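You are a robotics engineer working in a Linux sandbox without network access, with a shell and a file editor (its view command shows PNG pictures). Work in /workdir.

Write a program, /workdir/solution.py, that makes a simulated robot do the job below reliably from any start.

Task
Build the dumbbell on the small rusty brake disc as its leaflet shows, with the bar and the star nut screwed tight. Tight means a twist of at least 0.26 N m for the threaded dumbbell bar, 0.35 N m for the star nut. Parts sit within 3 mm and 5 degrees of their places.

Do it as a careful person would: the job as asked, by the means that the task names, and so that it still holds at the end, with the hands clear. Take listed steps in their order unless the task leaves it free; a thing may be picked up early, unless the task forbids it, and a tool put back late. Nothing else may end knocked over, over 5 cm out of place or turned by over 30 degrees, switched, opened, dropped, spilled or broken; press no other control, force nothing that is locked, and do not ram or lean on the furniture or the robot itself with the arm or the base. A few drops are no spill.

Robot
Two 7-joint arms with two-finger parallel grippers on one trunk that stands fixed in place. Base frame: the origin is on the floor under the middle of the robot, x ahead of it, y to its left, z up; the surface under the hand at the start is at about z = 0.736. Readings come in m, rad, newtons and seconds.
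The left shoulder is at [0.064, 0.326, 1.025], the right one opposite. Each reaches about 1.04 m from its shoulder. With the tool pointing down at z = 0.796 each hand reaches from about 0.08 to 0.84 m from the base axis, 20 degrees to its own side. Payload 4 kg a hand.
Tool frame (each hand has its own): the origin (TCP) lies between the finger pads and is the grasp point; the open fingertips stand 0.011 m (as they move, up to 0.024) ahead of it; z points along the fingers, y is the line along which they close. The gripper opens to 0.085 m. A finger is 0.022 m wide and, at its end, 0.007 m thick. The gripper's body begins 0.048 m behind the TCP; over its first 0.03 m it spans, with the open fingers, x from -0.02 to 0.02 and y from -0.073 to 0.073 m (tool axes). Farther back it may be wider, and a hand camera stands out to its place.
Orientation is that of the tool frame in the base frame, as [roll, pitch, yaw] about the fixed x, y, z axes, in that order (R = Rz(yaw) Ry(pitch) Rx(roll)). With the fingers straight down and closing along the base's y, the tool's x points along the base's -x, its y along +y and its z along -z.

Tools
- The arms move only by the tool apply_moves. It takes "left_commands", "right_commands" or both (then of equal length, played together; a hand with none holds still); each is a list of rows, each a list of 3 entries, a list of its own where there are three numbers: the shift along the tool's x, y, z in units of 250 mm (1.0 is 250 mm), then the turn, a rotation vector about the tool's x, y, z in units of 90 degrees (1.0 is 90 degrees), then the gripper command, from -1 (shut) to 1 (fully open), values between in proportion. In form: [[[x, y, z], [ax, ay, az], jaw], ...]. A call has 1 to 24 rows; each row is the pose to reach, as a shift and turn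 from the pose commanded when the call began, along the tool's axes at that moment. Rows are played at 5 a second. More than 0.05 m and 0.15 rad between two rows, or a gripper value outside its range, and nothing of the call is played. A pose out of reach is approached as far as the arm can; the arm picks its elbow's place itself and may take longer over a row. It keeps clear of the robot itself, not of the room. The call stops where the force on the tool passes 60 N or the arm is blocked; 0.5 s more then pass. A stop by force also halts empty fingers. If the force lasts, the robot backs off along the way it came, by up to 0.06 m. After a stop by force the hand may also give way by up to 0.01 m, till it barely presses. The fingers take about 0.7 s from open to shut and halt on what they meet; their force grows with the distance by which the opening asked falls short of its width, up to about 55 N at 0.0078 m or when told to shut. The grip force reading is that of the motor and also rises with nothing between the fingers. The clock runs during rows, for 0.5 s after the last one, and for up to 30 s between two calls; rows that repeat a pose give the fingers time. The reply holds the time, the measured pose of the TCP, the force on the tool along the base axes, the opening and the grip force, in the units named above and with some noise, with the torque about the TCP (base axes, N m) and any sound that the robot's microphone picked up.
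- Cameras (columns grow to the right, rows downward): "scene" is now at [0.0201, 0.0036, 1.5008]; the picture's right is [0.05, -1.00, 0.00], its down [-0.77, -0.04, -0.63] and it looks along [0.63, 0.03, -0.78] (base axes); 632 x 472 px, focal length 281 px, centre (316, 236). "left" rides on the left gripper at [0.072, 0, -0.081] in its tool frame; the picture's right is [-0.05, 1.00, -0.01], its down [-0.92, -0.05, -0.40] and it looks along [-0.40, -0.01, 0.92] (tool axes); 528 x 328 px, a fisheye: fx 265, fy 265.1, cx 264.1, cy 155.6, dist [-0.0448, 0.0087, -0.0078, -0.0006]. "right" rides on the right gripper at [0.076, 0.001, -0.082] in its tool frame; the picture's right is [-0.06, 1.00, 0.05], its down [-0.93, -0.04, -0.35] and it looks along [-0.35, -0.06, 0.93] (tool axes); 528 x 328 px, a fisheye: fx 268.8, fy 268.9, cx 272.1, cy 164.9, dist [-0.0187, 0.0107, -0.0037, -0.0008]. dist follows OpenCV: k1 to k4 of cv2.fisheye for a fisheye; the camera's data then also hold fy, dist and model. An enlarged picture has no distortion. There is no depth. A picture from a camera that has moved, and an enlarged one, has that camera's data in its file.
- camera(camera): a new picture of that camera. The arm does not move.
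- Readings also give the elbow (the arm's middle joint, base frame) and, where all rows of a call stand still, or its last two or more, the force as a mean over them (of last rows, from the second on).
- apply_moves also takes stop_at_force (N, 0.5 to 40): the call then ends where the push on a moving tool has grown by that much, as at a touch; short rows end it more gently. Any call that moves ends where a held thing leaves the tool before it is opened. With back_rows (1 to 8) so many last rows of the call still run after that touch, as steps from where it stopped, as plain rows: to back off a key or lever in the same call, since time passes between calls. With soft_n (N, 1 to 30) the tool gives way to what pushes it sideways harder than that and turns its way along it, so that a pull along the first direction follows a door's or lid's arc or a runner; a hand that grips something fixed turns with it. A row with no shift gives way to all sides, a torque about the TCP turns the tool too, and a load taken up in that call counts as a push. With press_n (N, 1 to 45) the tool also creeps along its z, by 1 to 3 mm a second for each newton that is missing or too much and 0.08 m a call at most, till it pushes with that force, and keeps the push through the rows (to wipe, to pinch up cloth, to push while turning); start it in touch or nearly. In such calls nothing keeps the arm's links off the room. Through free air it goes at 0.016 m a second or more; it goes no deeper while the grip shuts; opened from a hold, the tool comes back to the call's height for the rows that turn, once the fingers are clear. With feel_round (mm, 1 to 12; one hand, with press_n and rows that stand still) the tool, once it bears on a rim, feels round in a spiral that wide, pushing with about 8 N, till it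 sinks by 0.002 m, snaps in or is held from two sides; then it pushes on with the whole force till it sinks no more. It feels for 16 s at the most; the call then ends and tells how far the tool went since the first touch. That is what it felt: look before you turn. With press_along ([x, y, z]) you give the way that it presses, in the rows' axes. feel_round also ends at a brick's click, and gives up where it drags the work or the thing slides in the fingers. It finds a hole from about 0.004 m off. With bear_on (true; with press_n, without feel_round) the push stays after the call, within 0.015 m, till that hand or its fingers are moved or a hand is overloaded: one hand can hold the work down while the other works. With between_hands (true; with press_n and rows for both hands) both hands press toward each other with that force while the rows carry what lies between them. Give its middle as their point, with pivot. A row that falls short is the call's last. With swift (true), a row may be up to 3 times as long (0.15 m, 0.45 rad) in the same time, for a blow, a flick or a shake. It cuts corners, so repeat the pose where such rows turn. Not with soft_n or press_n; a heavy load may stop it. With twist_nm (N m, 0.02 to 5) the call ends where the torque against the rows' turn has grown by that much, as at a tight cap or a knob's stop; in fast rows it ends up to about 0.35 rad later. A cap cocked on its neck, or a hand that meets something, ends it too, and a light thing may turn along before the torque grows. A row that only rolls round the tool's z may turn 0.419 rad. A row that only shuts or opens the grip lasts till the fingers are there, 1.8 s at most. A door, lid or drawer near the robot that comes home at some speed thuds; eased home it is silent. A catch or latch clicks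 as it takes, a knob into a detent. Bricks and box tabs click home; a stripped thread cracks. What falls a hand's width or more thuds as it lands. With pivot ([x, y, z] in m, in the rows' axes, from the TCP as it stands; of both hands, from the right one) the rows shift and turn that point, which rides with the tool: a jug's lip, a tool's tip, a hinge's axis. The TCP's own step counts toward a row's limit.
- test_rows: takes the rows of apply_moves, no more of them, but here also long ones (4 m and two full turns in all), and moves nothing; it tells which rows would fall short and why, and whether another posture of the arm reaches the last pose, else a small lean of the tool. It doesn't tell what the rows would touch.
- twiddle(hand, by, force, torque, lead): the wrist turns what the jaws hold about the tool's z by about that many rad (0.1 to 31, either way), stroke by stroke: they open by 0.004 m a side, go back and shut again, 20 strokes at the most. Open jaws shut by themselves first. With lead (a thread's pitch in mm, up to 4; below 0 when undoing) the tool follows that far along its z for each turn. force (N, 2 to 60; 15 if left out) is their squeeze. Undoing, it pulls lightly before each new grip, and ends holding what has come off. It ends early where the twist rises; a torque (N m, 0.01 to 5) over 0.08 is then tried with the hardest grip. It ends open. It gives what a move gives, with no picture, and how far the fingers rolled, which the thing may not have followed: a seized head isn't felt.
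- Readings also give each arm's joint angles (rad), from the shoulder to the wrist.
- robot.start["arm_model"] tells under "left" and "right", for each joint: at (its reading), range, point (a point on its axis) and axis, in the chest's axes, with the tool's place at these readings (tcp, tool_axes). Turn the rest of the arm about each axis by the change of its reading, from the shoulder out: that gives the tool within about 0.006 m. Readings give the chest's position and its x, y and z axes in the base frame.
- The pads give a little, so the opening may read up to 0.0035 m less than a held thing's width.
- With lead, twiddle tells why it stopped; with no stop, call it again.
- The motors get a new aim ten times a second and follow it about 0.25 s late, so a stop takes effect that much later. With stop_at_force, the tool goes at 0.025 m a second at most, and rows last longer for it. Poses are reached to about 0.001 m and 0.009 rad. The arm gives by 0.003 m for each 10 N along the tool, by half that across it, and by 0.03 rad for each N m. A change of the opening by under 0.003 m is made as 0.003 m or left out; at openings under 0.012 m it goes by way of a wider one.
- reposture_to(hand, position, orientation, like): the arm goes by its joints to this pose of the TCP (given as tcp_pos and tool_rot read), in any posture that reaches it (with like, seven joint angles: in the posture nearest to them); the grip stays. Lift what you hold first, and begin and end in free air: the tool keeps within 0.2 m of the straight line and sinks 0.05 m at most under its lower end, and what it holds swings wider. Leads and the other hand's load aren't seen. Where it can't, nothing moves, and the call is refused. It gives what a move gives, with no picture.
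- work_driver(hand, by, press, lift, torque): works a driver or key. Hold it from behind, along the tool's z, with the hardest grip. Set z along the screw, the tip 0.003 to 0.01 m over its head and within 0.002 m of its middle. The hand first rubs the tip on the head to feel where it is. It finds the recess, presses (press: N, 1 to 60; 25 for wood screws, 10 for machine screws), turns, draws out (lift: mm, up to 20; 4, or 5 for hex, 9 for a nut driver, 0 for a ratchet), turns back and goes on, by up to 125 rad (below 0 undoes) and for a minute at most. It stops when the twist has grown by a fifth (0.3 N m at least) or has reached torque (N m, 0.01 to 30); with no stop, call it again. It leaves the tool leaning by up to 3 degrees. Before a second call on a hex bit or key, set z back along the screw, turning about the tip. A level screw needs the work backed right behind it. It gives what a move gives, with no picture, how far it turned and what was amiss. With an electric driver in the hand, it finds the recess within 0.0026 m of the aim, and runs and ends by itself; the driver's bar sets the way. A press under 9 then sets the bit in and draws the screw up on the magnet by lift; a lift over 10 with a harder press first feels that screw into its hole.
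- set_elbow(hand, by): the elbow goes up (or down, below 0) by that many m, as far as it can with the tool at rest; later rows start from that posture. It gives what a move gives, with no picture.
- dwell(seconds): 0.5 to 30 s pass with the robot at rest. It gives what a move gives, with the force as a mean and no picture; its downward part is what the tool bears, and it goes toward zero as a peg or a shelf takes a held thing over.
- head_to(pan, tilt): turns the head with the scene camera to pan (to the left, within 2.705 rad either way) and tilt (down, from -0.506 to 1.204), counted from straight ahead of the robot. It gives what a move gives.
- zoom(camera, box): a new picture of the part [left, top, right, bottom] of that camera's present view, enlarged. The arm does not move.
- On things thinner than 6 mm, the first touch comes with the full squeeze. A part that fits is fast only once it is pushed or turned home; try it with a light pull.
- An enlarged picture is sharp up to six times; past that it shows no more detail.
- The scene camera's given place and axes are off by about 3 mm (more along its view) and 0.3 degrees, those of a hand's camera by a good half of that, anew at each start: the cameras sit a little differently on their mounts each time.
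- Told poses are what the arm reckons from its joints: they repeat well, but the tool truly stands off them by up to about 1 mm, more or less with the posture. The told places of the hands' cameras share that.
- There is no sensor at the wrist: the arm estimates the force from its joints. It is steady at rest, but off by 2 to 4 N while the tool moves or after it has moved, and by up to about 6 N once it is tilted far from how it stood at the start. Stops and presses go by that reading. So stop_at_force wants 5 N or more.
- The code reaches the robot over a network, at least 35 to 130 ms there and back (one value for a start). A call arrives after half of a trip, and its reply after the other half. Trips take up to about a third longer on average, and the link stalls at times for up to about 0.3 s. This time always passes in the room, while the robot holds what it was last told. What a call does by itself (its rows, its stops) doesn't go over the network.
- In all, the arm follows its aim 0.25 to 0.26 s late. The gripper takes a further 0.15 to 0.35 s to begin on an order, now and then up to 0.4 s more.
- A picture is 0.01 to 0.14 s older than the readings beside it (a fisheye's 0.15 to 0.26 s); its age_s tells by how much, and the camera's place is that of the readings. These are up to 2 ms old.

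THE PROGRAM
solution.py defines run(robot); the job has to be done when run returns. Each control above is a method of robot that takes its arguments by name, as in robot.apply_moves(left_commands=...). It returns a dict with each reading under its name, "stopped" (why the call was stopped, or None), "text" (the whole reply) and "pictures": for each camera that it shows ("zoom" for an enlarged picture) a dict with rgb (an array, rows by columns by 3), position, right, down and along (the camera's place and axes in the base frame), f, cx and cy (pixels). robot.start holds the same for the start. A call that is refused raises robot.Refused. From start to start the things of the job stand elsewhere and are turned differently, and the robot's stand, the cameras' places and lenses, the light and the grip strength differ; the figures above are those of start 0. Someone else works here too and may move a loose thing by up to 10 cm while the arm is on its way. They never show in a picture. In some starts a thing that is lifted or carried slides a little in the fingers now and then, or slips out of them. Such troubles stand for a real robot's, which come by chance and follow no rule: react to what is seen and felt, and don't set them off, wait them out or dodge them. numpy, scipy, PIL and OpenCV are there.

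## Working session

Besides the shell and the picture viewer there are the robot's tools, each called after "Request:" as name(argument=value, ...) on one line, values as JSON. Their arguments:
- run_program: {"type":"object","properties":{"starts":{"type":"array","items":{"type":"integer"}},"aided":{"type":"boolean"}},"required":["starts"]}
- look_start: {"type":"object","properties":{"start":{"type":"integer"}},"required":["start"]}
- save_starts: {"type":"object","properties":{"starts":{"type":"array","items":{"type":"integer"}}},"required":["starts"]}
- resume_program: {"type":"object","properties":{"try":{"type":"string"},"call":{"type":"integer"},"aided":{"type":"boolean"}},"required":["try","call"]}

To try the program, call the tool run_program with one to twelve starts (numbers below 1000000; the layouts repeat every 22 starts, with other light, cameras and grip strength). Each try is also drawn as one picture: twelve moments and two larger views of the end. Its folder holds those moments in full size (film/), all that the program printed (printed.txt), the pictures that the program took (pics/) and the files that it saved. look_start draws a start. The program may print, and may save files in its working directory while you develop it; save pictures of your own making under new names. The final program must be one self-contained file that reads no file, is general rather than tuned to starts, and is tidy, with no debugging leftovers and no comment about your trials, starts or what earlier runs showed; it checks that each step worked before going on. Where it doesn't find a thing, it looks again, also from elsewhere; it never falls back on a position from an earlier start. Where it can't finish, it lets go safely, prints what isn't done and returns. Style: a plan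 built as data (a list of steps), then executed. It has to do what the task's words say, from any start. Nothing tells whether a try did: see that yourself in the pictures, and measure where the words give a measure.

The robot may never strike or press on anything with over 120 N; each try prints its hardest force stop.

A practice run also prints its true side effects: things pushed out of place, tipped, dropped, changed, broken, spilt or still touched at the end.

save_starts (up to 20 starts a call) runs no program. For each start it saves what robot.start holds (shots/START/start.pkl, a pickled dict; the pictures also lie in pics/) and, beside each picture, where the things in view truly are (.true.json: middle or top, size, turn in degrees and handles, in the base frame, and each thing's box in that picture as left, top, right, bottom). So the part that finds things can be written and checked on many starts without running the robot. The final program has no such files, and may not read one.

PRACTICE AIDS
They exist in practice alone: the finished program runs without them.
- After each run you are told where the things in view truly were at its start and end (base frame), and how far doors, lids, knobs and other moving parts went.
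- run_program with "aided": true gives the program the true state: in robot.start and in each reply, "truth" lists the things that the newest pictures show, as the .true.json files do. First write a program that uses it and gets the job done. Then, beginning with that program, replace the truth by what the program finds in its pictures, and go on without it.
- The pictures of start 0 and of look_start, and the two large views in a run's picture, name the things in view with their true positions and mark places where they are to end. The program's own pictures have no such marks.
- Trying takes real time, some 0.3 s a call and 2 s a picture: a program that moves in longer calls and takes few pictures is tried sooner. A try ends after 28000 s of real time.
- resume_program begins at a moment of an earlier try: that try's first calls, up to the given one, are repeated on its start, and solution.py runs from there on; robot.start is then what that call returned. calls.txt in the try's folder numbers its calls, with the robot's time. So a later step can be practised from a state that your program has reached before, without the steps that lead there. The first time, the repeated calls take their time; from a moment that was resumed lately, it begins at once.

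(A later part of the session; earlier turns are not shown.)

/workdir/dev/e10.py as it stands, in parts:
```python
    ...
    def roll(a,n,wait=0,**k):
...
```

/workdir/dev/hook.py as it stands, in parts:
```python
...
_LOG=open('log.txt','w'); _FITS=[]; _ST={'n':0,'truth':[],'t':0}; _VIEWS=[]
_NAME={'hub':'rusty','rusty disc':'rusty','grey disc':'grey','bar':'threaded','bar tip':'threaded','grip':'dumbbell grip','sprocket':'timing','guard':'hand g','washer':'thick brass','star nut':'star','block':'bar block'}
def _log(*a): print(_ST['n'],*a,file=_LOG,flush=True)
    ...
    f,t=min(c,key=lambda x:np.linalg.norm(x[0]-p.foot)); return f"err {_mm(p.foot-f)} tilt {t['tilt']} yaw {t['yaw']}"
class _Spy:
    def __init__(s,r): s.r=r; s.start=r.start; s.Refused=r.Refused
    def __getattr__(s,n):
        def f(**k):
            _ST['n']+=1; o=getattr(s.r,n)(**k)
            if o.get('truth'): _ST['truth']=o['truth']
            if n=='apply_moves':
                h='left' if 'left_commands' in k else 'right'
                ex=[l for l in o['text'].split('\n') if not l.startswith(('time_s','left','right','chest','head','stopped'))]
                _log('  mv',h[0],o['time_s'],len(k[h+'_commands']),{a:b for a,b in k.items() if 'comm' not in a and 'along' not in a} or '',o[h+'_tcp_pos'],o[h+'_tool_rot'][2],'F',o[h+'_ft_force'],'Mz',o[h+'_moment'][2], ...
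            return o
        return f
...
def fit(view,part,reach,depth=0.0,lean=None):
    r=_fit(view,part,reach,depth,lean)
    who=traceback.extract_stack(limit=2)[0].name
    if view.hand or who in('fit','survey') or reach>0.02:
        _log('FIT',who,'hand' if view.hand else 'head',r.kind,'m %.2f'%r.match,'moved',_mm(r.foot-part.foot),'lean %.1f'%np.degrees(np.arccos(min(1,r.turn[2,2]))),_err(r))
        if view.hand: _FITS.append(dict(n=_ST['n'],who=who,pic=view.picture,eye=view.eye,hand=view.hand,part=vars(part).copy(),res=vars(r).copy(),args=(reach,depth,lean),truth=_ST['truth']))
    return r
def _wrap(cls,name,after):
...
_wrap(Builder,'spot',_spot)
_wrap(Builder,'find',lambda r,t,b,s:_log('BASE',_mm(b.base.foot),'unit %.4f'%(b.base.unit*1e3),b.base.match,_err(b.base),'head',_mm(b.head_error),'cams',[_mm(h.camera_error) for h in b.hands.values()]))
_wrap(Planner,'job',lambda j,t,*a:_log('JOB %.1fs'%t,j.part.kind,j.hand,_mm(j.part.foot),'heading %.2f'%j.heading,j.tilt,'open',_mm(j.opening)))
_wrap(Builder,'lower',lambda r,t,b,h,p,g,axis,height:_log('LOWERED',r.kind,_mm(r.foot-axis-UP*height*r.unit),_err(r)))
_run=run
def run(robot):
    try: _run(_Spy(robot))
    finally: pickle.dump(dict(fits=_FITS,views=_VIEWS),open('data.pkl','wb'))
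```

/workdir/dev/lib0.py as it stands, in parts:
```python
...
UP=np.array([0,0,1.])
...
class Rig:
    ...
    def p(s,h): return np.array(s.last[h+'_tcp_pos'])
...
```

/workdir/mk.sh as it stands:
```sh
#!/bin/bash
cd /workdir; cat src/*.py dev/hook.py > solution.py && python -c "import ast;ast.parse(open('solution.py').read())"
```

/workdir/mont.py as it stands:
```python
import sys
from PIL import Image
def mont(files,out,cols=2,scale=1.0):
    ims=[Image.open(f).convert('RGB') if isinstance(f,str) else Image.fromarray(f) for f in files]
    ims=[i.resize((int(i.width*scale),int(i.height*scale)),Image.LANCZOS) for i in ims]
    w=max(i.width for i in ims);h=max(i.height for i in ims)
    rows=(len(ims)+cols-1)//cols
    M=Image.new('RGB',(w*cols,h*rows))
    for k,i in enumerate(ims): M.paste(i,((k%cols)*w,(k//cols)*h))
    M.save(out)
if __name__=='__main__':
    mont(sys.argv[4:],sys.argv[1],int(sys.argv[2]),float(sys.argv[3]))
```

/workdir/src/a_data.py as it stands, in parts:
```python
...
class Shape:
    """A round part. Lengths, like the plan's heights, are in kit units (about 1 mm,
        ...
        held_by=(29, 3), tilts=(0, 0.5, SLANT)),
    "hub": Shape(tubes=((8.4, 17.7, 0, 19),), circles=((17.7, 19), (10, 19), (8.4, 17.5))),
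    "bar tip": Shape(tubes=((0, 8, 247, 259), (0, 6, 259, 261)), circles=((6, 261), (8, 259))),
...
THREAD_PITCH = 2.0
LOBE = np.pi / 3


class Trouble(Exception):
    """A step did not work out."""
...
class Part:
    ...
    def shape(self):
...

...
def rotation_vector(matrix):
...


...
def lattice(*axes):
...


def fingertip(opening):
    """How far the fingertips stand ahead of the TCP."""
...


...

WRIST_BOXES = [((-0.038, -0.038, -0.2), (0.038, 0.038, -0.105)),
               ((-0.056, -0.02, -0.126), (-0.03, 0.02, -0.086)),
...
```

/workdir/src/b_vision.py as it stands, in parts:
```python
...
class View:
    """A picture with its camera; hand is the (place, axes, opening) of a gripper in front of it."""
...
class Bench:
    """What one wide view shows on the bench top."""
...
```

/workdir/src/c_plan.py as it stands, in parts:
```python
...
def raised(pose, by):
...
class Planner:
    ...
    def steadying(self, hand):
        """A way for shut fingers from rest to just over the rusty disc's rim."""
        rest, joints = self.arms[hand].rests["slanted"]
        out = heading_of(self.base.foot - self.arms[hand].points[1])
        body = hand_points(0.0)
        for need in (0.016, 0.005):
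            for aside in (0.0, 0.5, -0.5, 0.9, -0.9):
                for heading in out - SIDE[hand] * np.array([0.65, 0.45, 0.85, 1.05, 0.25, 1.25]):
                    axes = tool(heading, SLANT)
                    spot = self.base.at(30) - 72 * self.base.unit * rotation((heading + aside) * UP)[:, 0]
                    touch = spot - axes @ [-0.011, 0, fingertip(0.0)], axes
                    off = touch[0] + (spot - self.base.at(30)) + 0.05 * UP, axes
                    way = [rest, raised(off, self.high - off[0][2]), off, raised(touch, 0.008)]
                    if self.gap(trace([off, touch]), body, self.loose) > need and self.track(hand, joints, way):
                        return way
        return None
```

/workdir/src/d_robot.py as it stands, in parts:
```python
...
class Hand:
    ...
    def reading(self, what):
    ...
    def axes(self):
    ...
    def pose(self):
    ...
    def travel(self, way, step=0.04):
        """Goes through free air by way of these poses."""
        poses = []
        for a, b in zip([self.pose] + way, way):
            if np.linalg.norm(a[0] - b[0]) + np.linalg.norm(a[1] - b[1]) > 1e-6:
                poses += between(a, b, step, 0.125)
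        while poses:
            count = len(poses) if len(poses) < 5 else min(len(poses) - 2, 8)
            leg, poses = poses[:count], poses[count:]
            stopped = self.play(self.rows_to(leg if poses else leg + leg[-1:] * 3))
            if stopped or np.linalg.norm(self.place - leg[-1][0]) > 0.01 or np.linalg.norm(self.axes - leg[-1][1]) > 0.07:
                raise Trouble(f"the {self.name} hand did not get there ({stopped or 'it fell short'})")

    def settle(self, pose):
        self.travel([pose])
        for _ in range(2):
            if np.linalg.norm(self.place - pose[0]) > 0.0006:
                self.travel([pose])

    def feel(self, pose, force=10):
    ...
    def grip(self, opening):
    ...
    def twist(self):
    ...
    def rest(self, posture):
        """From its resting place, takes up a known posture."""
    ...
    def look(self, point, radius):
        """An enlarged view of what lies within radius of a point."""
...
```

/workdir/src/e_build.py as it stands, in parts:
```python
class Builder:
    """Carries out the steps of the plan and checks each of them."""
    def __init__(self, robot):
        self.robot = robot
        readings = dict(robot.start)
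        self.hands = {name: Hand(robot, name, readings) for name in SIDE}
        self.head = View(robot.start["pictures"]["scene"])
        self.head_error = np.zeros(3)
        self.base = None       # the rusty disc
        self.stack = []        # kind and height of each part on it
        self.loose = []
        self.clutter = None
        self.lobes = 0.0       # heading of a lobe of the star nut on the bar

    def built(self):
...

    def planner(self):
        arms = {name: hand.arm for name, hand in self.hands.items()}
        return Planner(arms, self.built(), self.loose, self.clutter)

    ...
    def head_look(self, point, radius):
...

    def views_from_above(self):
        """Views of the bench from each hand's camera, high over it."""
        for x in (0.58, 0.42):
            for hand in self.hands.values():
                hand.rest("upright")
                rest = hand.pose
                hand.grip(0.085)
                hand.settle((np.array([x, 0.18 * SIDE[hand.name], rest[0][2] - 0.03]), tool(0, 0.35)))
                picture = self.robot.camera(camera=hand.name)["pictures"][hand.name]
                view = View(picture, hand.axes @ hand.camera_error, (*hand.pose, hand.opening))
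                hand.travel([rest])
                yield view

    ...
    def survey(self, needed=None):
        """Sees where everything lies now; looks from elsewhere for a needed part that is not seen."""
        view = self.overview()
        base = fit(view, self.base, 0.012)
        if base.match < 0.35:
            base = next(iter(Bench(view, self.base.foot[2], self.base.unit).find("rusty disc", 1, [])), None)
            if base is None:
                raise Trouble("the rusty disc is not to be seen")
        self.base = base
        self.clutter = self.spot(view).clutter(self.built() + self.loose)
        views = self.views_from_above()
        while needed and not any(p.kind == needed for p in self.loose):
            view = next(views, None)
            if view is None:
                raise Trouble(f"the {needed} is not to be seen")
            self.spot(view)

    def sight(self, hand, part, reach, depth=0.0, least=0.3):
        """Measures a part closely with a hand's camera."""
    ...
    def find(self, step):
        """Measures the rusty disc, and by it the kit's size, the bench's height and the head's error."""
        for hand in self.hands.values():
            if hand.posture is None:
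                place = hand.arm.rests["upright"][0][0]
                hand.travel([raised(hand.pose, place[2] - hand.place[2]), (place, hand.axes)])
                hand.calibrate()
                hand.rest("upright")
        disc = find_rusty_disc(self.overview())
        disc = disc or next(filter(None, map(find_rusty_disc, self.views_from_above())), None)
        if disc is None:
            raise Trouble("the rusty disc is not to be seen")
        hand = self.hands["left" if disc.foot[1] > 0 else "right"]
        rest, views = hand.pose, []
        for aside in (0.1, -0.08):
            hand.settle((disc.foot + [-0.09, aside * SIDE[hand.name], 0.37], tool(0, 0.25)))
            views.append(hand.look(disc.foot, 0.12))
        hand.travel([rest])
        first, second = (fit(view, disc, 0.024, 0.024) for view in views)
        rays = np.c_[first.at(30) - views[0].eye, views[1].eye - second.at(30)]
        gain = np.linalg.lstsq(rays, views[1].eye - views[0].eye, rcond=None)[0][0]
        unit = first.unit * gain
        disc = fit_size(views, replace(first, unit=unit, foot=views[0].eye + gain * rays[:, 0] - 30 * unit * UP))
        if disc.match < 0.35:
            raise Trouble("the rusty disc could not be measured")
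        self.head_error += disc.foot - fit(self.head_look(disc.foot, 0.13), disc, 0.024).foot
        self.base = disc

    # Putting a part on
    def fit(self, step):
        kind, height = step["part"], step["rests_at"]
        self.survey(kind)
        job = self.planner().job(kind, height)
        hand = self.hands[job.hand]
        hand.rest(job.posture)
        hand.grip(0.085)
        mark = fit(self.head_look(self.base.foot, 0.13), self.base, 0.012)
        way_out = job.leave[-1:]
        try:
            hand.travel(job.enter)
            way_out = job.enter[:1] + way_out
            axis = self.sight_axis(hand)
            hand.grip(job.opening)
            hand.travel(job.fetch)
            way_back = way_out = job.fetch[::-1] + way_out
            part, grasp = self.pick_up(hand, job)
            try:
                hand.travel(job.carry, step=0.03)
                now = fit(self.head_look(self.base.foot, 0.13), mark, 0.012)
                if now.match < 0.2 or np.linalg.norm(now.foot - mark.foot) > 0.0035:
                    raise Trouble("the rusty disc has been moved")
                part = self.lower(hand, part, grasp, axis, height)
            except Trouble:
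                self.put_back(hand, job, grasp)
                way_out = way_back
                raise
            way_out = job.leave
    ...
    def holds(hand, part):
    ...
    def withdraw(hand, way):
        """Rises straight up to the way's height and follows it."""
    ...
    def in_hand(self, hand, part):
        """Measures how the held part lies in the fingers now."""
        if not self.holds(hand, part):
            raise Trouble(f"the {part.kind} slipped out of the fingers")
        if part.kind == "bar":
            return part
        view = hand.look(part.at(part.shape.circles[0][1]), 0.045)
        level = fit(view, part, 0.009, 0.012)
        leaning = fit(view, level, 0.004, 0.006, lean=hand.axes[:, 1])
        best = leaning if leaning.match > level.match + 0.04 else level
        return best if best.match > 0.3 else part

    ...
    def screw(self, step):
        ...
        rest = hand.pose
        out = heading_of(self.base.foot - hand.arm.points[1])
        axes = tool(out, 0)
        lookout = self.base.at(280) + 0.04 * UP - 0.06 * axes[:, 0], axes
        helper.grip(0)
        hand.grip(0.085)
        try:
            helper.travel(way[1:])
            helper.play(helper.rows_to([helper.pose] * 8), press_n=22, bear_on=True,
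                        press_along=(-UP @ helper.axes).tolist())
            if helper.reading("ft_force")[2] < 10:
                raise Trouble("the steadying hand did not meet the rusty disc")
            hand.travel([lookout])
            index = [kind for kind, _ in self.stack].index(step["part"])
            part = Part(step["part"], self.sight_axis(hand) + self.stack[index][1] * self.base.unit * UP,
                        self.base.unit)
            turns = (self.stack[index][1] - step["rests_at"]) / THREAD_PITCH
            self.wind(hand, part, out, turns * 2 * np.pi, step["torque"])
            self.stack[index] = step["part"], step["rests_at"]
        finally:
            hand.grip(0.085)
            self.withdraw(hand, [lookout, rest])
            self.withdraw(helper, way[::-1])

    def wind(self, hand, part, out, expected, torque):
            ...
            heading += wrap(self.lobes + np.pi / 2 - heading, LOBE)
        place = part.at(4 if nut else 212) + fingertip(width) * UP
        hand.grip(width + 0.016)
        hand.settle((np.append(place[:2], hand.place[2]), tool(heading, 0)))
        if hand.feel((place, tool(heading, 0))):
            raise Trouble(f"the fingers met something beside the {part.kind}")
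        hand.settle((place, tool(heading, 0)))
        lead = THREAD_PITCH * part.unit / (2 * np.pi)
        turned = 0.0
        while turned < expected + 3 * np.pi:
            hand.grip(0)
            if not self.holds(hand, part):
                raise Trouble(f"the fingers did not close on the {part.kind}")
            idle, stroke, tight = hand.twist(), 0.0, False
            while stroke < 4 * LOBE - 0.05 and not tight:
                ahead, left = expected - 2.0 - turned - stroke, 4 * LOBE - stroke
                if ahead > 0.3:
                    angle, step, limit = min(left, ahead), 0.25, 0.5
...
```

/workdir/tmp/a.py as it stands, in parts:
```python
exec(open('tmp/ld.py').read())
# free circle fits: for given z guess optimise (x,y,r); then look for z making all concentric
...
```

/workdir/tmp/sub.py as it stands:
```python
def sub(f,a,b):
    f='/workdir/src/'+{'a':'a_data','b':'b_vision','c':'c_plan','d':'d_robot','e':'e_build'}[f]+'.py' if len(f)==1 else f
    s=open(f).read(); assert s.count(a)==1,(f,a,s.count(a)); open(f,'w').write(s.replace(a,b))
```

```bash
cd /workdir
python - <<'E'
exec(open('tmp/sub.py').read())
sub('a','''    "hub": Shape(''','''    "rim": Shape(tubes=((58, 85, 24, 29.5),), circles=((84.9, 29.5), (58.2, 29))),
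    "hub": Shape(''')
sub('d','''            if stopped or np.linalg.norm(self.place - leg[-1][0]) > 0.01 or np.linalg.norm(self.axes - leg[-1][1]) > 0.07:
                raise Trouble(f"the {self.name} hand did not get there ({stopped or 'it fell short'})")

    def settle(self, pose):
        self.travel([pose])
        for _ in range(2):
            if np.linalg.norm(self.place - pose[0]) > 0.0006:
                self.travel([pose])
''','''            if stopped or self.away_from(leg[-1]) > 0.02:
                raise Trouble(f"the {self.name} hand did not get there ({stopped or 'it fell short'})")

    def away_from(self, pose):
        return np.linalg.norm(np.r_[self.place - pose[0], 0.1 * rotation_vector(self.axes.T @ pose[1])])

    def settle(self, pose):
        for allowed in (0.001, 0.0016):
            if self.away_from(pose) > allowed:
                self.travel([pose])
''')
sub('d','leg + leg[-1:] * 3','leg + leg[-1:] * 2')
sub('e','''        self.head_error = np.zeros(3)
''','''        self.head_error = np.zeros(3)
        self.first_sight = None
''')
sub('e','''    def planner(self):''','''    def landmark(self):
        """The part of the dumbbell that the head sees best."""
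        tops = [part for part in self.built() if part.kind == "grey disc"]
        return tops[0] if tops else replace(self.base, kind="rim")

    def planner(self):''')
sub('e','''        base = fit(view, self.base, 0.012)
        if base.match < 0.35:
            base = next(iter(Bench(view, self.base.foot[2], self.base.unit).find("rusty disc", 1, [])), None)
            if base is None:
                raise Trouble("the rusty disc is not to be seen")
        self.base = base
''','''        mark = self.landmark()
        seen = fit(view, mark, 0.015)
        if seen.match < 0.35:
            around = lattice(*[np.arange(-0.1, 0.11, 0.05)] * 2, [0]).reshape(-1, 3)
            seen = max((fit(view, replace(mark, foot=mark.foot + a), 0.03) for a in around), key=lambda p: p.match)
            if seen.match < 0.25:
                raise Trouble("the dumbbell is not to be seen")
        self.base = replace(self.base, foot=self.base.foot + seen.foot - mark.foot)
''')
sub('e','''        self.head_error += disc.foot - fit(self.head_look(disc.foot, 0.13), disc, 0.024).foot
        self.base = disc
''','''        self.base, self.first_sight = disc, (disc, (views[0].eye + views[1].eye) / 2, from_head)
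        self.gauge(disc.at(30)[2])

    def gauge(self, rim_height):
        """Sets the bench's height, the kit's size and the head's error by the height of the disc's rim."""
        disc, eye, from_head = self.first_sight
        gain = (eye[2] - rim_height) / (eye[2] - disc.at(30)[2])
        disc = replace(disc, foot=eye + gain * (disc.foot - eye), unit=gain * disc.unit)
        self.head_error = disc.foot - fit(from_head, disc, 0.024).foot
        self.base = replace(disc, foot=np.append(self.base.foot[:2], disc.foot[2]))
''')
sub('e','''        if disc.match < 0.35:
''','''        from_head = View(self.head_look(disc.foot, 0.13).picture)
        if min(disc.match, fit(from_head, disc, 0.018).match) < 0.35:
''')
sub('e','mark = fit(self.head_look(self.base.foot, 0.13), self.base, 0.012)','mark = self.from_head(self.landmark())')
sub('e','now = fit(self.head_look(self.base.foot, 0.13), mark, 0.012)','now = self.from_head(mark)')
sub('e','''    def views_from_above(self):''','''    def from_head(self, part):
        return fit(self.head_look(part.at(30), 0.12), part, 0.012)

    def views_from_above(self):''')
sub('e','''        if part.kind == "bar":
            return part
        view = hand.look(part.at(part.shape.circles[0][1]), 0.045)
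''','''        view = hand.look(part.at(part.shape.circles[0][1]), 0.08 if part.kind == "bar" else 0.045)
''')
sub('e','''            hand.grip(job.opening)
            self.stack.append''','''            hand.grip(job.opening)
            part = self.sight(hand, Part(kind, axis + height * part.unit * UP, part.unit), 0.004, 0.012)
            if abs(part.at(-height)[2] - axis[2]) > 0.005:
                raise Trouble(f"the {kind} does not sit at its height")
            self.stack.append''')
sub('e','''            hand.travel([lookout])
''','''            rim_height = (helper.place + helper.axes @ SHUT_CORNER)[2] + 0.0004
            if abs(rim_height - self.base.at(30)[2]) > 0.008:
                raise Trouble("the steadying hand missed the rusty disc's rim")
            self.gauge(rim_height)
            hand.travel([lookout])
''')
sub('c','axes @ [-0.011, 0, fingertip(0.0)]','axes @ SHUT_CORNER')
sub('c','raised(touch, 0.008)','raised(touch, 0.012)')
sub('a','''WRIST_BOXES = [''','''SHUT_CORNER = np.array([-0.011, 0, 0.024])
WRIST_BOXES = [''')
sub('e','[helper.pose] * 8), press_n=22','[helper.pose] * 10), press_n=25')
sub('e','''            self.withdraw(helper, way[::-1])''','''            helper.travel([raised(helper.pose, 0.02)])
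            self.withdraw(helper, way[-2::-1])''')
s=open('src/e_build.py').read()
a=s.index('        turned = 0.0\n'); b=s.index('def run(robot)')
s=s[:a]+'''        turned, twists = 0.0, []
        while turned < expected + 4 * np.pi and len(twists) < 3:
            hand.grip(0)
            if not self.holds(hand, part):
                raise Trouble(f"the fingers did not close on the {part.kind}")
            idle, stroke, peak = hand.twist(), 0.0, None
            while stroke < STROKE - 0.05 and peak is None:
                ahead, left = expected - 3.5 - turned - stroke, STROKE - stroke
                if ahead > 0.3:
                    angle, step, limit = min(left, ahead), 0.28, 0.5
                else:
                    angle, step, limit = min(left, 2.1), 0.11, 0.22
                went, stopped = hand.roll(angle, step, sink=angle * lead, twist_nm=limit)
                stroke += went
                if stopped or hand.twist() - idle > 0.2:
                    went, peak = self.tighten(hand, idle, torque)
                    stroke += went
            turned += stroke
            hand.grip(width + 0.016)
            if peak is not None:
                twists.append(peak - (idle + 2 * hand.twist()) / 3)
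                if twists[-1] > torque + 0.08:
                    break
            hand.roll(-max(round(stroke / LOBE), 1) * LOBE, 0.4)
        if max(twists, default=0.0) < torque:
            raise Trouble(f"the {part.kind} does not get tight")

    @staticmethod
    def tighten(hand, idle, torque):
        """Turns on in small steps, feeling the twist at rest. Gives the angle and the
        highest twist, which is None if the part still runs freely."""
        angle, twists = 0.0, []
        while len(twists) < 24 and max(twists[:-4], default=0.0) < torque + 0.12:
            angle += hand.roll(0.05, 0.05, wait=2)[0]
            twists.append(hand.twist() - idle)
            if len(twists) > 1 and twists[-1] > torque + 0.35:
                break
            if len(twists) > 2 and max(twists[-7:]) < 0.15:
                return angle, None
        return angle, idle + np.mean(sorted(twists)[-2:])


'''+s[b:]
open('src/e_build.py','w').write(s)
sub('a','LOBE = np.pi / 3\n','LOBE = np.pi / 3\nSTROKE = 4 * LOBE\n')
sub('dev/hook.py',"_NAME={'hub':'rusty',","_NAME={'rim':'rusty','hub':'rusty',")
sub('tmp/ld.py',"NAME={'hub':'rusty',","NAME={'rim':'rusty','hub':'rusty',")
sub('dev/hook.py',"_wrap(Builder,'find',","_wrap(Builder,'gauge',")
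sub('dev/hook.py',"who in('fit','survey')","who in('from_head','survey')")
sub('dev/hook.py',"o[h+'_gripper_width'],'q'","o[h+'_gripper_width'],o[h+'_finger_force'],_rel(),'q'")
sub('dev/hook.py',"class _Spy:","""def _rel():
    y={t['name'][:4]:t['yaw'] for t in _ST['truth']}
    return 'rel %s/%s/%s'%(y.get('rust'),(y.get('thre',0)-y.get('rust',0))%360,(y.get('star',0)-y.get('thre',0))%360)
class _Spy:""")
sub('dev/hook.py',"_run=run\n","""_print=print
def print(*a,**k):
    _print(*a,**k)
    if 'file' not in k: _log('PRINT',*a)
_wrap(Builder,'wind',lambda r,t,b,h,p,*a:_log('WOUND',p.kind,_rel()))
_tg=Builder.tighten
def _tighten(h,idle,tq):
    r=_tg(h,idle,tq); _log('TIGHTEN idle',idle,'angle %.2f'%r[0],'peak',r[1],_rel(),'grip',h.reading('finger_force')); return r
Builder.tighten=staticmethod(_tighten)
_run=run
""")
E
./mk.sh
```

```text
(no output)
```

Request:
run_program(starts=[2,3,4,5], aided=true)

```text
start 2: the program ran to its end; ended at 393 s after 214 calls; force stops 0; side effects: none; picture: runs/018_start2/film.png
truly, at the start (base frame, m): rusty dumbbell disc middle [0.51, 0.062, 0.756], turned -90.0 degrees; timing sprocket middle [0.478, -0.074, 0.753], turned -89.0 degrees; hand guard middle [0.69, -0.075, 0.747], turned -93.0 degrees; dumbbell grip middle [0.587, -0.115, 0.795], turned -98.0 degrees; hand guard middle [0.686, -0.226, 0.747], turned -84.0 degrees; timing sprocket middle [0.363, -0.063, 0.753], turned -100.0 degrees; grey dumbbell disc middle [0.454, 0.302, 0.767], turned -118.0 degrees; thick brass washer middle [0.59, -0.192, 0.745], turned -96.0 degrees; threaded dumbbell bar middle [0.666, 0.23, 0.894], turned 51.0 degrees; star nut middle [0.609, 0.377, 0.751], turned -98.0 degrees; bar block middle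 [0.666, 0.23, 0.756], turned -126.0 degrees
truly, at the end (base frame, m): rusty dumbbell disc middle [0.512, 0.064, 0.756], turned -92.0 degrees; timing sprocket middle [0.512, 0.064, 0.777], turned -98.0 degrees; hand guard middle [0.69, -0.075, 0.747], turned -93.0 degrees; dumbbell grip middle [0.587, -0.115, 0.795], turned -98.0 degrees; hand guard middle [0.686, -0.226, 0.747], turned -84.0 degrees; timing sprocket middle [0.363, -0.063, 0.753], turned -100.0 degrees; grey dumbbell disc middle [0.454, 0.302, 0.767], turned -118.0 degrees; thick brass washer middle [0.59, -0.192, 0.745], turned -96.0 degrees; threaded dumbbell bar middle [0.512, 0.064, 0.882], turned 28.0 degrees; star nut middle [0.609, 0.377, 0.751], turned -98.0 degrees; white spacer middle [0.444, 0.495, 0.745], turned -119.0 degrees; long steel sleeve middle [0.577, 0.489, 0.76], turned -41.0 degrees; black heat shield middle [0.647, -0.538, 0.762], turned -123.0 degrees; red insulator middle [0.62, -0.58, 0.761], turned -123.0 degrees
fit guard: the right hand did not get there (stopped in row 2 (right hand): the arm was blocked; the commanded pose is now the measured one)
fit guard: the right hand did not get there (stopped in row 2 (right hand): the arm was blocked (hand on something outside); the commanded pose is now the measured one)
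fit guard: the right hand did not get there (stopped in row 2 (right hand): the arm was blocked (hand on something outside); the commanded pose is now the measured one)
fit guard: the right hand did not get there (stopped in row 3 (right hand): the arm was blocked (hand on something outside); the commanded pose is now the measured one)
Not done: fit guard, fit grip, fit guard, fit sprocket, fit grey disc, fit washer, fit star nut, screw star nut

start 3: the program ran to its end; ended at 140 s after 99 calls; force stops 0; side effects: db bar is still touched; picture: runs/018_start3/film.png
truly, at the start (base frame, m): rusty dumbbell disc middle [0.564, 0.028, 0.755], turned -95.0 degrees; timing sprocket middle [0.514, -0.123, 0.752], turned -71.0 degrees; hand guard middle [0.712, -0.136, 0.746], turned -92.0 degrees; dumbbell grip middle [0.72, -0.022, 0.796], turned -46.0 degrees; hand guard middle [0.702, -0.283, 0.746], turned -101.0 degrees; timing sprocket middle [0.431, -0.108, 0.752], turned -65.0 degrees; grey dumbbell disc middle [0.503, 0.265, 0.766], turned -92.0 degrees; thick brass washer middle [0.485, -0.223, 0.744], turned -117.0 degrees; threaded dumbbell bar middle [0.718, 0.127, 0.898], turned 50.0 degrees; star nut middle [0.711, 0.315, 0.75], turned -89.0 degrees
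truly, at the end (base frame, m): rusty dumbbell disc middle [0.567, 0.035, 0.755], turned -96.0 degrees; timing sprocket middle [0.514, -0.123, 0.752], turned -71.0 degrees; hand guard middle [0.712, -0.136, 0.746], turned -92.0 degrees; dumbbell grip middle [0.72, -0.022, 0.796], turned -46.0 degrees; hand guard middle [0.702, -0.283, 0.746], turned -101.0 degrees; timing sprocket middle [0.431, -0.108, 0.752], turned -65.0 degrees; grey dumbbell disc middle [0.503, 0.265, 0.766], turned -92.0 degrees; thick brass washer middle [0.485, -0.223, 0.744], turned -117.0 degrees; threaded dumbbell bar middle [0.539, 0.381, 1.183], turned 56.0 degrees; star nut middle [0.711, 0.315, 0.75], turned -89.0 degrees; white spacer middle [0.524, 0.478, 0.744], turned -108.0 degrees; white spacer middle [0.498, 0.519, 0.744], turned -77.0 degrees; black pulley wheel middle [0.62, 0.509, 0.749], turned -80.0 degrees
fit bar: the left hand did not get there (it fell short)
fit bar: it found no way there; nothing moved
fit bar: it found no way there; nothing moved
fit bar: it found no way there; nothing moved
Not done: fit bar, screw bar, fit sprocket, fit guard, fit grip, fit guard, fit sprocket, fit grey disc, fit washer, fit star nut, screw star nut

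start 4: the program ran to its end; ended at 887 s after 499 calls; force stops 0; side effects: none; picture: runs/018_start4/film.png
truly, at the start (base frame, m): rusty dumbbell disc middle [0.566, 0.038, 0.756], turned -62.0 degrees; timing sprocket middle [0.545, -0.123, 0.753], turned -73.0 degrees; hand guard middle [0.738, -0.121, 0.748], turned -98.0 degrees; dumbbell grip middle [0.684, -0.092, 0.791], turned -81.0 degrees; hand guard middle [0.754, -0.234, 0.748], turned -78.0 degrees; timing sprocket middle [0.532, -0.212, 0.753], turned -92.0 degrees; grey dumbbell disc middle [0.533, 0.218, 0.765], turned -87.0 degrees; thick brass washer middle [0.444, -0.197, 0.746], turned -95.0 degrees; threaded dumbbell bar middle [0.767, 0.059, 0.88], turned -72.0 degrees; star nut middle [0.582, 0.378, 0.751], turned -87.0 degrees; bar block middle [0.767, 0.059, 0.756], turned -58.0 degrees; black pulley wheel middle [0.499, 0.533, 0.751], turned -47.0 degrees; white spacer middle [0.426, 0.527, 0.746], turned -138.0 degrees
truly, at the end (base frame, m): rusty dumbbell disc middle [0.564, 0.041, 0.756], turned -64.0 degrees; timing sprocket middle [0.564, 0.04, 0.918], turned -60.0 degrees; hand guard middle [0.564, 0.041, 0.901], turned -74.0 degrees; dumbbell grip middle [0.564, 0.04, 0.846], turned -70.0 degrees; hand guard middle [0.564, 0.041, 0.792], turned 5.0 degrees; timing sprocket middle [0.564, 0.041, 0.775], turned -108.0 degrees; grey dumbbell disc middle [0.564, 0.04, 0.944], turned -97.0 degrees; thick brass washer middle [0.564, 0.04, 0.972], turned -86.0 degrees; threaded dumbbell bar middle [0.564, 0.041, 0.87], turned 4.0 degrees; star nut middle [0.564, 0.041, 0.985], turned 160.0 degrees; white spacer middle [0.426, 0.527, 0.746],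 turned -138.0 degrees; black pulley wheel middle [0.499, 0.533, 0.751], turned -47.0 degrees
fit sprocket: the right hand did not get there (stopped in row 6 (right hand): the held thing left the tool; the commanded pose is now the measured one)
fit grey disc: the grey disc is not where it was expected
The dumbbell is built, with the bar and the star nut tight.

start 5: the program ran to its end; ended at 296 s after 208 calls; force stops 0; side effects: none; picture: runs/018_start5/film.png
truly, at the start (base frame, m): rusty dumbbell disc middle [0.546, 0.033, 0.756], turned -88.0 degrees; timing sprocket middle [0.496, -0.115, 0.753], turned -83.0 degrees; hand guard middle [0.672, -0.162, 0.747], turned -118.0 degrees; dumbbell grip middle [0.681, -0.048, 0.793], turned -81.0 degrees; hand guard middle [0.583, -0.316, 0.747], turned -71.0 degrees; timing sprocket middle [0.411, -0.174, 0.753], turned -40.0 degrees; grey dumbbell disc middle [0.452, 0.236, 0.766], turned -120.0 degrees; thick brass washer middle [0.475, -0.28, 0.745], turned -61.0 degrees; threaded dumbbell bar middle [0.72, 0.081, 0.888], turned 14.0 degrees; star nut middle [0.67, 0.245, 0.751], turned -75.0 degrees
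truly, at the end (base frame, m): rusty dumbbell disc middle [0.543, 0.046, 0.756], turned -91.0 degrees; timing sprocket middle [0.496, -0.115, 0.753], turned -83.0 degrees; hand guard middle [0.672, -0.162, 0.747], turned -118.0 degrees; dumbbell grip middle [0.681, -0.048, 0.793], turned -81.0 degrees; hand guard middle [0.583, -0.316, 0.747], turned -71.0 degrees; timing sprocket middle [0.411, -0.174, 0.753], turned -40.0 degrees; grey dumbbell disc middle [0.452, 0.236, 0.766], turned -120.0 degrees; thick brass washer middle [0.475, -0.28, 0.745], turned -61.0 degrees; threaded dumbbell bar middle [0.78, -0.034, 0.775], turned 16.0 degrees; star nut middle [0.67, 0.245, 0.751], turned -75.0 degrees; white spacer middle [0.461, 0.531, 0.745], turned -146.0 degrees; white spacer middle [0.532, 0.525, 0.745], turned -43.0 degrees; brass thumb nut middle [0.482, 0.574, 0.748], turned -37.0 degrees; black heat shield middle [0.525, -0.582, 0.761], turned -89.0 degrees
fit bar: the bar does not go on
fit bar: the bar is not to be seen
fit bar: the bar is not to be seen
fit bar: the bar is not to be seen
Not done: fit bar, screw bar, fit sprocket, fit guard, fit grip, fit guard, fit sprocket, fit grey disc, fit washer, fit star nut, screw star nut
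```

```bash
cd /workdir; ls -l --time-style=full-iso runs/018*/solution.py runs/018*/log.txt | awk '{print $7,$9}'; cat > lg.sh <<'E'
#!/bin/bash
# lg.sh run from to [width]
awk -v a=$2 -v b=$3 '$1>=a && $1<=b' /workdir/runs/$1/log.txt | grep -v SPOT | sed "s/ rel [^ ]*//; s/ tilt 0//; s/ lean 0.0//; s/stopped in row/STOP/; s/{'stop_at_force': \([0-9]*\)}/f\1/; s/ ([a-z]* hand)//; s/, / /g; s/  */ /g" | { if [ -z "$Q" ]; then sed 's/ q \[[^]]*\]//'; else cat; fi; } | cut -c1-${4:-130}
E
chmod +x lg.sh; ./lg.sh 018_start3 18 75 ; grep BASE runs/018*/log.txt | cut -c1-150
```

```text
23:21:48.246240467 runs/018_start2/log.txt
23:15:04.278221155 runs/018_start2/solution.py
23:17:56.446229386 runs/018_start3/log.txt
23:15:04.862001004 runs/018_start3/solution.py
23:40:07.106293000 runs/018_start4/log.txt
23:15:04.999386579 runs/018_start4/solution.py
23:20:39.254237169 runs/018_start5/log.txt
23:15:04.853464851 runs/018_start5/solution.py
18 mv l 40.1 6 [0.4197 0.3897 1.1504] 0.002 F [1.7 0.4 -1.4] Mz 0.09 w 0.0852 0.1 
18 FIT <genexpr> hand rusty disc m 0.74 moved [-1.4 6.7 -7.0] err [-1.1 -0.6 -6.0] yaw -95.0
18 FIT <genexpr> hand rusty disc m 0.72 moved [-1.3 7.4 -6.9] err [-1.0 0.1 -5.9] yaw -95.0
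19 FIT gauge head rusty disc m 0.70 moved [5.9 -7.1 0.0] err [4.7 -7.3 -4.1] yaw -95.0
19 BASE [562.8 27.7 734.9] unit 1.0859 0.7287356027505483 err [-1.2 -0.3 -4.1] yaw -95.0 head [-5.9 7.1 0.0] cams [[1.3 -0.3 -0.7]
21 FIT survey head rim m 0.68 moved [-0.1 -0.5 0.0] err [-1.3 -0.7 -4.1] yaw -95.0
21 JOB 0.1s bar left [714.4 127.6 753.3] heading -0.87 1.2 open 39.7
23 mv l 53.8 2 [0.5308 0.3896 1.1498] -0.803 F [0.0 0.8 -1.4] Mz -0.23 w 0.0852 0.0 
24 FIT from_head head rim m 0.65 moved [-0.1 0.4 0.0] err [-1.4 -0.4 -4.1] yaw -95.0
25 mv l 56.2 8 [0.5281 0.1157 1.0653] -1.189 F [2.3 1.0 -1.8] Mz -0.42 w 0.0852 0.1 
26 mv l 57.4 3 [0.5278 0.1177 0.9634] -1.213 F [0.4 -0.1 -1.3] Mz -0.22 w 0.0852 0.0 
27 mv l 58.7 4 [0.5283 0.1166 0.8967] -1.194 F [-0.1 0.6 -1.3] Mz -0.15 w 0.0852 0.1 
28 FIT sight hand hub m 0.73 moved [2.2 -1.6 0.0] err [0.9 -2.4 -4.1] yaw -95.0
29 mv l 60.7 2 [0.5284 0.1166 0.897] -1.196 F [0.2 0.6 -1.3] Mz -0.19 w 0.0404 0.1 
30 mv l 63.7 8 [0.601 0.1239 1.0987] -1.065 F [0.6 -1.1 -1.8] Mz -0.05 w 0.0404 0.0 
31 mv l 65.5 6 [0.7106 0.1321 0.9828] -0.876 F [-0.7 0.4 -1.9] Mz -0.1 w 0.0404 0.1 
32 mv l 66.8 4 [0.7101 0.1312 0.9038] -0.878 F [0.3 0.9 -2.2] Mz -0.07 w 0.0404 0.0 
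33 FIT sight hand bar m 0.63 moved [4.3 -1.5 0.0] err [0.7 -1.0 -4.7] yaw 50.0
34 mv l 68.2 3 [0.7154 0.1307 0.8972] -0.877 F [-0.8 -0.9 -1.9] Mz 0.07 w 0.0404 0.0 
35 mv l 70.1 1 f10 [0.7146 0.1307 0.8644] -0.866 F [1.3 0.2 -1.0] Mz -0.39 w 0.0404 0.1 
36 mv l 71.7 2 [0.715 0.1307 0.8643] -0.864 F [-0.6 1.6 -1.9] Mz -0.2 w 0.0208 65.0 
37 mv l 73.7 7 [0.5853 0.0492 0.9052] -1.143 F [1.3 0.4 -10.7] Mz -0.26 w 0.0208 64.5 
38 mv l 75.0 4 [0.5609 0.0328 0.896] -1.196 F [-0.1 0.0 -11.2] Mz -0.23 w 0.0208 64.9 
39 FIT from_head head rim m 0.50 moved [-0.1 -0.1 0.0] err [-1.5 -0.4 -4.1] yaw -95.0
40 FIT in_hand hand bar m 0.60 moved [-0.0 0.0 4.0] lean 0.4 err [-0.5 -0.1 0.0] yaw 31.0
40 FIT in_hand hand bar m 0.61 moved [-0.3 0.7 0.1] lean 0.7 err [-0.8 0.6 0.1] yaw 31.0
41 mv l 77.5 3 [0.5633 0.0304 0.8711] -1.195 F [1.1 1.5 -10.4] Mz -0.29 w 0.0208 64.6 
42 mv l 79.1 1 f10 [0.5637 0.0309 0.8596] -1.205 F [-1.4 0.5 -8.4] Mz -0.03 w 0.0208 64.4 STOP 1: the force on the tool changed by
43 mv l 80.3 1 f12 [0.5637 0.0309 0.8596] -1.206 F [-0.8 0.7 -7.0] Mz -0.14 w 0.0208 65.0 STOP 1: the force on the tool changed by
44 mv l 81.7 4 [0.5634 0.031 0.8771] -1.195 F [0.7 0.3 -9.2] Mz -0.41 w 0.0208 65.0 
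45 FIT in_hand hand bar m 0.55 moved [0.4 -0.3 -0.1] lean 0.2 err [0.8 -1.2 0.1] yaw 32.0
45 FIT in_hand hand bar m 0.60 moved [-0.4 1.0 2.8] lean 0.4 err [0.5 -0.2 2.9] yaw 32.0
46 mv l 83.2 3 [0.5625 0.0311 0.8673] -1.192 F [0.9 0.3 -10.5] Mz -0.33 w 0.0208 64.9 
47 mv l 84.7 1 f10 [0.5636 0.0318 0.8594] -1.208 F [0.8 1.3 -6.8] Mz -0.35 w 0.0208 64.2 STOP 1: the force on the tool changed by 
48 mv l 86.1 1 f12 [0.5636 0.0318 0.8594] -1.206 F [1.3 1.0 -5.7] Mz -0.23 w 0.0208 64.6 STOP 1: the force on the tool changed by 
49 mv l 87.5 4 [0.5626 0.0316 0.8747] -1.203 F [1.5 0.3 -10.9] Mz -0.27 w 0.0208 65.3 
50 FIT in_hand hand bar m 0.60 moved [-0.1 0.1 -0.6] lean 0.2 err [1.1 -1.1 1.9] yaw 33.0
50 FIT in_hand hand bar m 0.64 moved [-0.1 0.2 3.2] lean 0.2 err [1.0 -0.9 5.1] yaw 33.0
51 mv l 89.1 3 [0.5637 0.0316 0.8653] -1.188 F [-0.4 0.9 -8.0] Mz -0.2 w 0.0208 64.7 
52 mv l 90.3 1 f10 [0.5649 0.0317 0.8594] -1.204 F [0.8 -1.1 -12.4] Mz 0.04 w 0.0208 64.1 STOP 1: the force on the tool changed by
53 mv l 91.5 1 f12 [0.5652 0.0313 0.8595] -1.206 F [0.3 0.1 -8.9] Mz -0.28 w 0.0208 64.6 STOP 1: the force on the tool changed by 
54 mv l 92.7 3 [0.5651 0.031 0.8722] -1.196 F [1.5 1.2 -11.0] Mz -0.48 w 0.0208 64.7 
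55 FIT in_hand hand bar m 0.62 moved [-0.2 0.1 3.5] lean 0.1 err [0.0 -0.5 9.1] tilt 1 yaw 33.0
55 FIT in_hand hand bar m 0.64 moved [-0.1 0.4 -0.3] lean 0.4 err [-0.1 -0.2 8.8] tilt 1 yaw 33.0
56 mv l 94.2 3 [0.5631 0.0335 0.8595] -1.199 F [0.9 0.3 -12.7] Mz -0.24 w 0.0208 64.5 
57 mv l 95.4 3 [0.5632 0.0331 0.8632] -1.194 F [-0.2 0.5 -10.2] Mz -0.11 w 0.0208 64.9 
58 mv l 96.7 1 f10 [0.5634 0.0329 0.8596] -1.199 F [-1.4 0.8 -5.9] Mz -0.23 w 0.0208 64.9 STOP 1: the force on the tool changed by
59 mv l 97.8 1 f12 [0.5634 0.0329 0.8596] -1.199 F [-1.2 0.4 -5.3] Mz -0.16 w 0.0208 64.4 STOP 1: the force on the tool changed by
60 mv l 99.0 3 [0.5635 0.0324 0.8678] -1.19 F [0.9 -0.3 -11.2] Mz -0.11 w 0.0208 65.1 
61 FIT in_hand hand bar m 0.63 moved [0.2 0.4 7.6] lean 0.3 err [0.7 -2.4 16.4] yaw 33.0
61 FIT in_hand hand bar m 0.66 moved [0.2 -0.2 -1.7] lean 0.3 err [0.8 -2.6 14.6] yaw 33.0
62 mv l 100.6 3 [0.5629 0.0326 0.8595] -1.201 F [2.1 2.6 -0.4] Mz -0.03 w 0.0208 64.3 
63 mv l 101.8 3 [0.5629 0.0326 0.8595] -1.201 F [2.8 3.7 10.2] Mz 0.02 w 0.0208 64.5 
64 mv l 102.9 1 f10 [0.5624 0.0328 0.8595] -1.201 F [1.4 1.4 -5.8] Mz -0.01 w 0.0208 64.7 STOP 1: the force on the tool changed by
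65 mv l 104.2 1 f12 [0.5622 0.0327 0.8597] -1.206 F [1.8 0.8 -4.5] Mz -0.01 w 0.0208 65.1 STOP 1: the force on the tool changed by
66 mv l 105.3 3 [0.561 0.0327 0.8595] -1.204 F [3.2 0.6 -9.3] Mz -0.12 w 0.0208 64.4 
67 FIT in_hand hand bar m 0.66 moved [-0.5 -0.4 -1.4] lean 0.2 err [1.0 -2.2 14.7] yaw 33.0
67 FIT in_hand hand bar m 0.68 moved [-0.1 0.3 3.0] lean 0.2 err [0.9 -1.8 17.7] yaw 33.0
68 mv l 106.8 3 [0.5612 0.0307 0.8593] -1.206 F [-0.6 4.8 -3.4] Mz -0.2 w 0.0208 64.9 
69 mv l 108.0 3 [0.5615 0.0296 0.8593] -1.199 F [-1.4 4.6 0.3] Mz -0.21 w 0.0208 64.4 
70 mv l 109.1 1 f10 [0.5616 0.0293 0.8593] -1.199 F [-0.5 2.1 -9.5] Mz -0.27 w 0.0208 64.4 STOP 1: the force on the tool changed b
71 mv l 110.3 1 f12 [0.5616 0.0293 0.8593] -1.203 F [0.0 1.3 -9.8] Mz -0.23 w 0.0208 64.4 STOP 1: the force on the tool changed by
72 mv l 111.6 3 [0.562 0.0291 0.8629] -1.176 F [1.1 0.3 -8.0] Mz -0.26 w 0.0208 65.2 
73 FIT in_hand hand bar m 0.66 moved [0.3 0.6 0.7] lean 0.9 err [-1.1 -0.2 16.7] tilt 1 yaw 33.0
73 FIT in_hand hand bar m 0.67 moved [0.1 0.0 2.8] lean 1.0 err [-1.0 -0.1 19.5] tilt 1 yaw 33.0
74 mv l 113.1 3 [0.5619 0.0287 0.8595] -1.195 F [-2.1 2.4 2.2] Mz -0.39 w 0.0208 64.5 
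75 mv l 114.3 3 [0.5633 0.028 0.8593] -1.197 F [-5.5 3.3 11.3] Mz -0.22 w 0.0208 64.3 
runs/018_start2/log.txt:19 BASE [508.6, 62.2, 736.3] unit 1.0432 0.6660923845812803 err [-1.4, 0.2, -4.7] tilt 0 yaw -90.0 head [-10.9, -2.3, 0.0] cam
runs/018_start2/log.txt:57 BASE [508.7, 63.6, 741.6] unit 1.0317 0.6660923845812803 err [-2.3, 0.6, 0.6] tilt 0 yaw -90.0 head [-7.8, -1.7, 0.0] cams 
runs/018_start3/log.txt:19 BASE [562.8, 27.7, 734.9] unit 1.0859 0.7287356027505483 err [-1.2, -0.3, -4.1] tilt 0 yaw -95.0 head [-5.9, 7.1, 0.0] cams
runs/018_start4/log.txt:20 BASE [565.7, 38.8, 739.4] unit 0.9433 0.707385872440377 err [-0.3, 0.8, -2.6] tilt 0 yaw -62.0 head [-2.4, -0.2, 0.0] cams 
runs/018_start4/log.txt:114 BASE [561.5, 39.7, 742.3] unit 0.9375 0.707385872440377 err [-1.5, -0.3, 0.3] tilt 0 yaw -64.0 head [-0.6, -0.1, 0.0] cams
runs/018_start4/log.txt:434 BASE [562.5, 40.4, 742.2] unit 0.9376 0.707385872440377 err [-1.5, -0.6, 0.2] tilt 0 yaw -64.0 head [-0.6, -0.1, 0.0] cams
runs/018_start5/log.txt:19 BASE [545.9, 32.9, 738.1] unit 1.0026 0.7239462348274803 err [-0.1, -0.1, -2.9] tilt 0 yaw -88.0 head [-0.2, 7.3, 0.0] cams
```

```bash
cd /workdir && ./lg.sh 018_start5 33 52 125; echo ...; grep -n "PRINT" runs/018_start5/log.txt | head -1;  grep "PRINT" runs/018_start2/log.txt | head -1| cut -c1-50; grep "PRINT\|TIGHT\|WOUND" runs/018_start4/log.txt runs/018_start2/log.txt -h| cut -c1-110
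```

```text
33 mv l 67.9 3 [0.7168 0.0858 0.8925] -1.033 F [-1.4 1.5 2.5] Mz 0.09 w 0.0381 0.1 
34 mv l 69.8 1 f10 [0.7175 0.0855 0.8592] -1.061 F [-1.0 1.0 2.9] Mz 0.03 w 0.0381 0.0 
35 mv l 71.4 2 [0.7173 0.0855 0.859] -1.059 F [-0.9 1.6 3.4] Mz 0.03 w 0.0196 64.3 
36 mv l 73.5 8 [0.5666 0.046 0.9] -1.183 F [0.6 1.1 -3.7] Mz -0.19 w 0.0196 64.7 
37 mv l 74.9 4 [0.5421 0.0378 0.8909] -1.204 F [-2.0 -0.2 -2.3] Mz 0.22 w 0.0196 64.3 
38 FIT from_head head rim m 0.49 moved [0.1 -0.1 0.0] err [-0.1 -0.2 -2.9] yaw -88.0
39 FIT in_hand hand bar m 0.59 moved [-0.0 -0.3 4.7] lean 0.3 err [0.0 -1.0 2.8] yaw 5.0
39 FIT in_hand hand bar m 0.60 moved [-0.3 0.8 0.0] lean 0.4 err [-0.3 -0.3 2.8] yaw 5.0
40 mv l 76.6 3 [0.5432 0.037 0.8637] -1.208 F [-1.0 0.2 -3.7] Mz 0.13 w 0.0196 64.9 
41 mv l 78.1 1 f10 [0.5436 0.038 0.8534] -1.211 F [-3.0 -0.7 -0.6] Mz 0.4 w 0.0196 64.4 STOP 1: the force on the tool changed
42 mv l 79.3 1 f12 [0.5436 0.038 0.8534] -1.211 F [-3.5 -1.1 0.9] Mz 0.48 w 0.0196 64.4 STOP 1: the force on the tool changed
43 mv l 80.6 4 [0.5439 0.0369 0.8711] -1.209 F [-1.9 0.5 -3.8] Mz 0.21 w 0.0196 64.5 
44 FIT in_hand hand bar m 0.59 moved [-0.2 0.1 3.9] lean 0.1 err [-0.2 -0.5 6.9] yaw 6.0
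44 FIT in_hand hand bar m 0.60 moved [-0.4 1.1 2.6] lean 0.7 err [-0.6 0.5 9.5] yaw 6.0
45 mv l 82.1 3 [0.544 0.0381 0.861] -1.234 F [-1.7 0.5 0.8] Mz 0.28 w 0.0196 64.9 
46 mv l 83.2 1 f10 [0.5438 0.0381 0.861] -1.238 F [-0.6 0.2 1.2] Mz 0.1 w 0.0196 64.3 STOP 1: the force on the tool changed b
47 mv l 84.4 1 f12 [0.5441 0.0383 0.8599] -1.206 F [-2.4 -0.6 -3.9] Mz 0.3 w 0.0196 65.2 STOP 1: the force on the tool change
48 mv l 85.5 3 [0.5442 0.0373 0.868] -1.225 F [-1.6 -0.8 -4.0] Mz 0.19 w 0.0196 64.8 
49 FIT in_hand hand bar m 0.60 moved [0.1 -0.2 3.2] lean 0.2 err [0.7 -1.3 10.1] yaw 6.0
49 FIT in_hand hand bar m 0.62 moved [-0.4 0.9 4.1] lean 0.5 err [0.3 -0.4 14.2] yaw 6.0
50 mv l 87.0 3 [0.5451 0.0372 0.861] -1.22 F [-1.5 -1.7 7.6] Mz 0.34 w 0.0192 64.8 
51 mv l 88.2 3 [0.5453 0.0372 0.861] -1.216 F [-3.9 0.0 15.0] Mz 0.37 w 0.0192 64.7 
52 mv l 89.3 1 f10 [0.5451 0.0374 0.861] -1.219 F [-2.4 -1.6 -0.3] Mz 0.21 w 0.0192 64.5 STOP 1: the force on the tool change
...
139:129 PRINT fit bar: the bar does not go on
152 PRINT fit guard: the right hand did not get th
140 TIGHTEN idle -0.01 angle 0.15 peak None rel -63.0/209.0/127.0 grip 70.8
150 TIGHTEN idle 0.06 angle 0.22 peak 0.49499999999999994 rel -64.0/68.0/269.0 grip 70.6
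151 WOUND bar rel -64.0/68.0/269.0
296 PRINT fit sprocket: the right hand did not get there (stopped in row 6 (right hand): the held thing left t
341 PRINT fit grey disc: the grey disc is not where it was expected
476 TIGHTEN idle 0.08 angle 0.15 peak None rel -64.0/68.0/207.0 grip 68.8
489 TIGHTEN idle 0.08 angle 0.57 peak 0.62 rel -64.0/68.0/156.0 grip 69.2
490 WOUND star nut rel -64.0/68.0/156.0
499 PRINT The dumbbell is built, with the bar and the star nut tight.
84 TIGHTEN idle -0.03 angle 0.15 peak None rel -89.0/257.0/94.0 grip 48.7
96 TIGHTEN idle 0.06 angle 0.33 peak 0.53 rel -92.0/120.0/234.0 grip 48.6
97 WOUND bar rel -92.0/120.0/234.0
152 PRINT fit guard: the right hand did not get there (stopped in row 2 (right hand): the arm was blocked; the
173 PRINT fit guard: the right hand did not get there (stopped in row 2 (right hand): the arm was blocked (han
193 PRINT fit guard: the right hand did not get there (stopped in row 2 (right hand): the arm was blocked (han
214 PRINT fit guard: the right hand did not get there (stopped in row 3 (right hand): the arm was blocked (han
214 PRINT Not done: fit guard, fit grip, fit guard, fit sprocket, fit grey disc, fit washer, fit star nut, scr
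```

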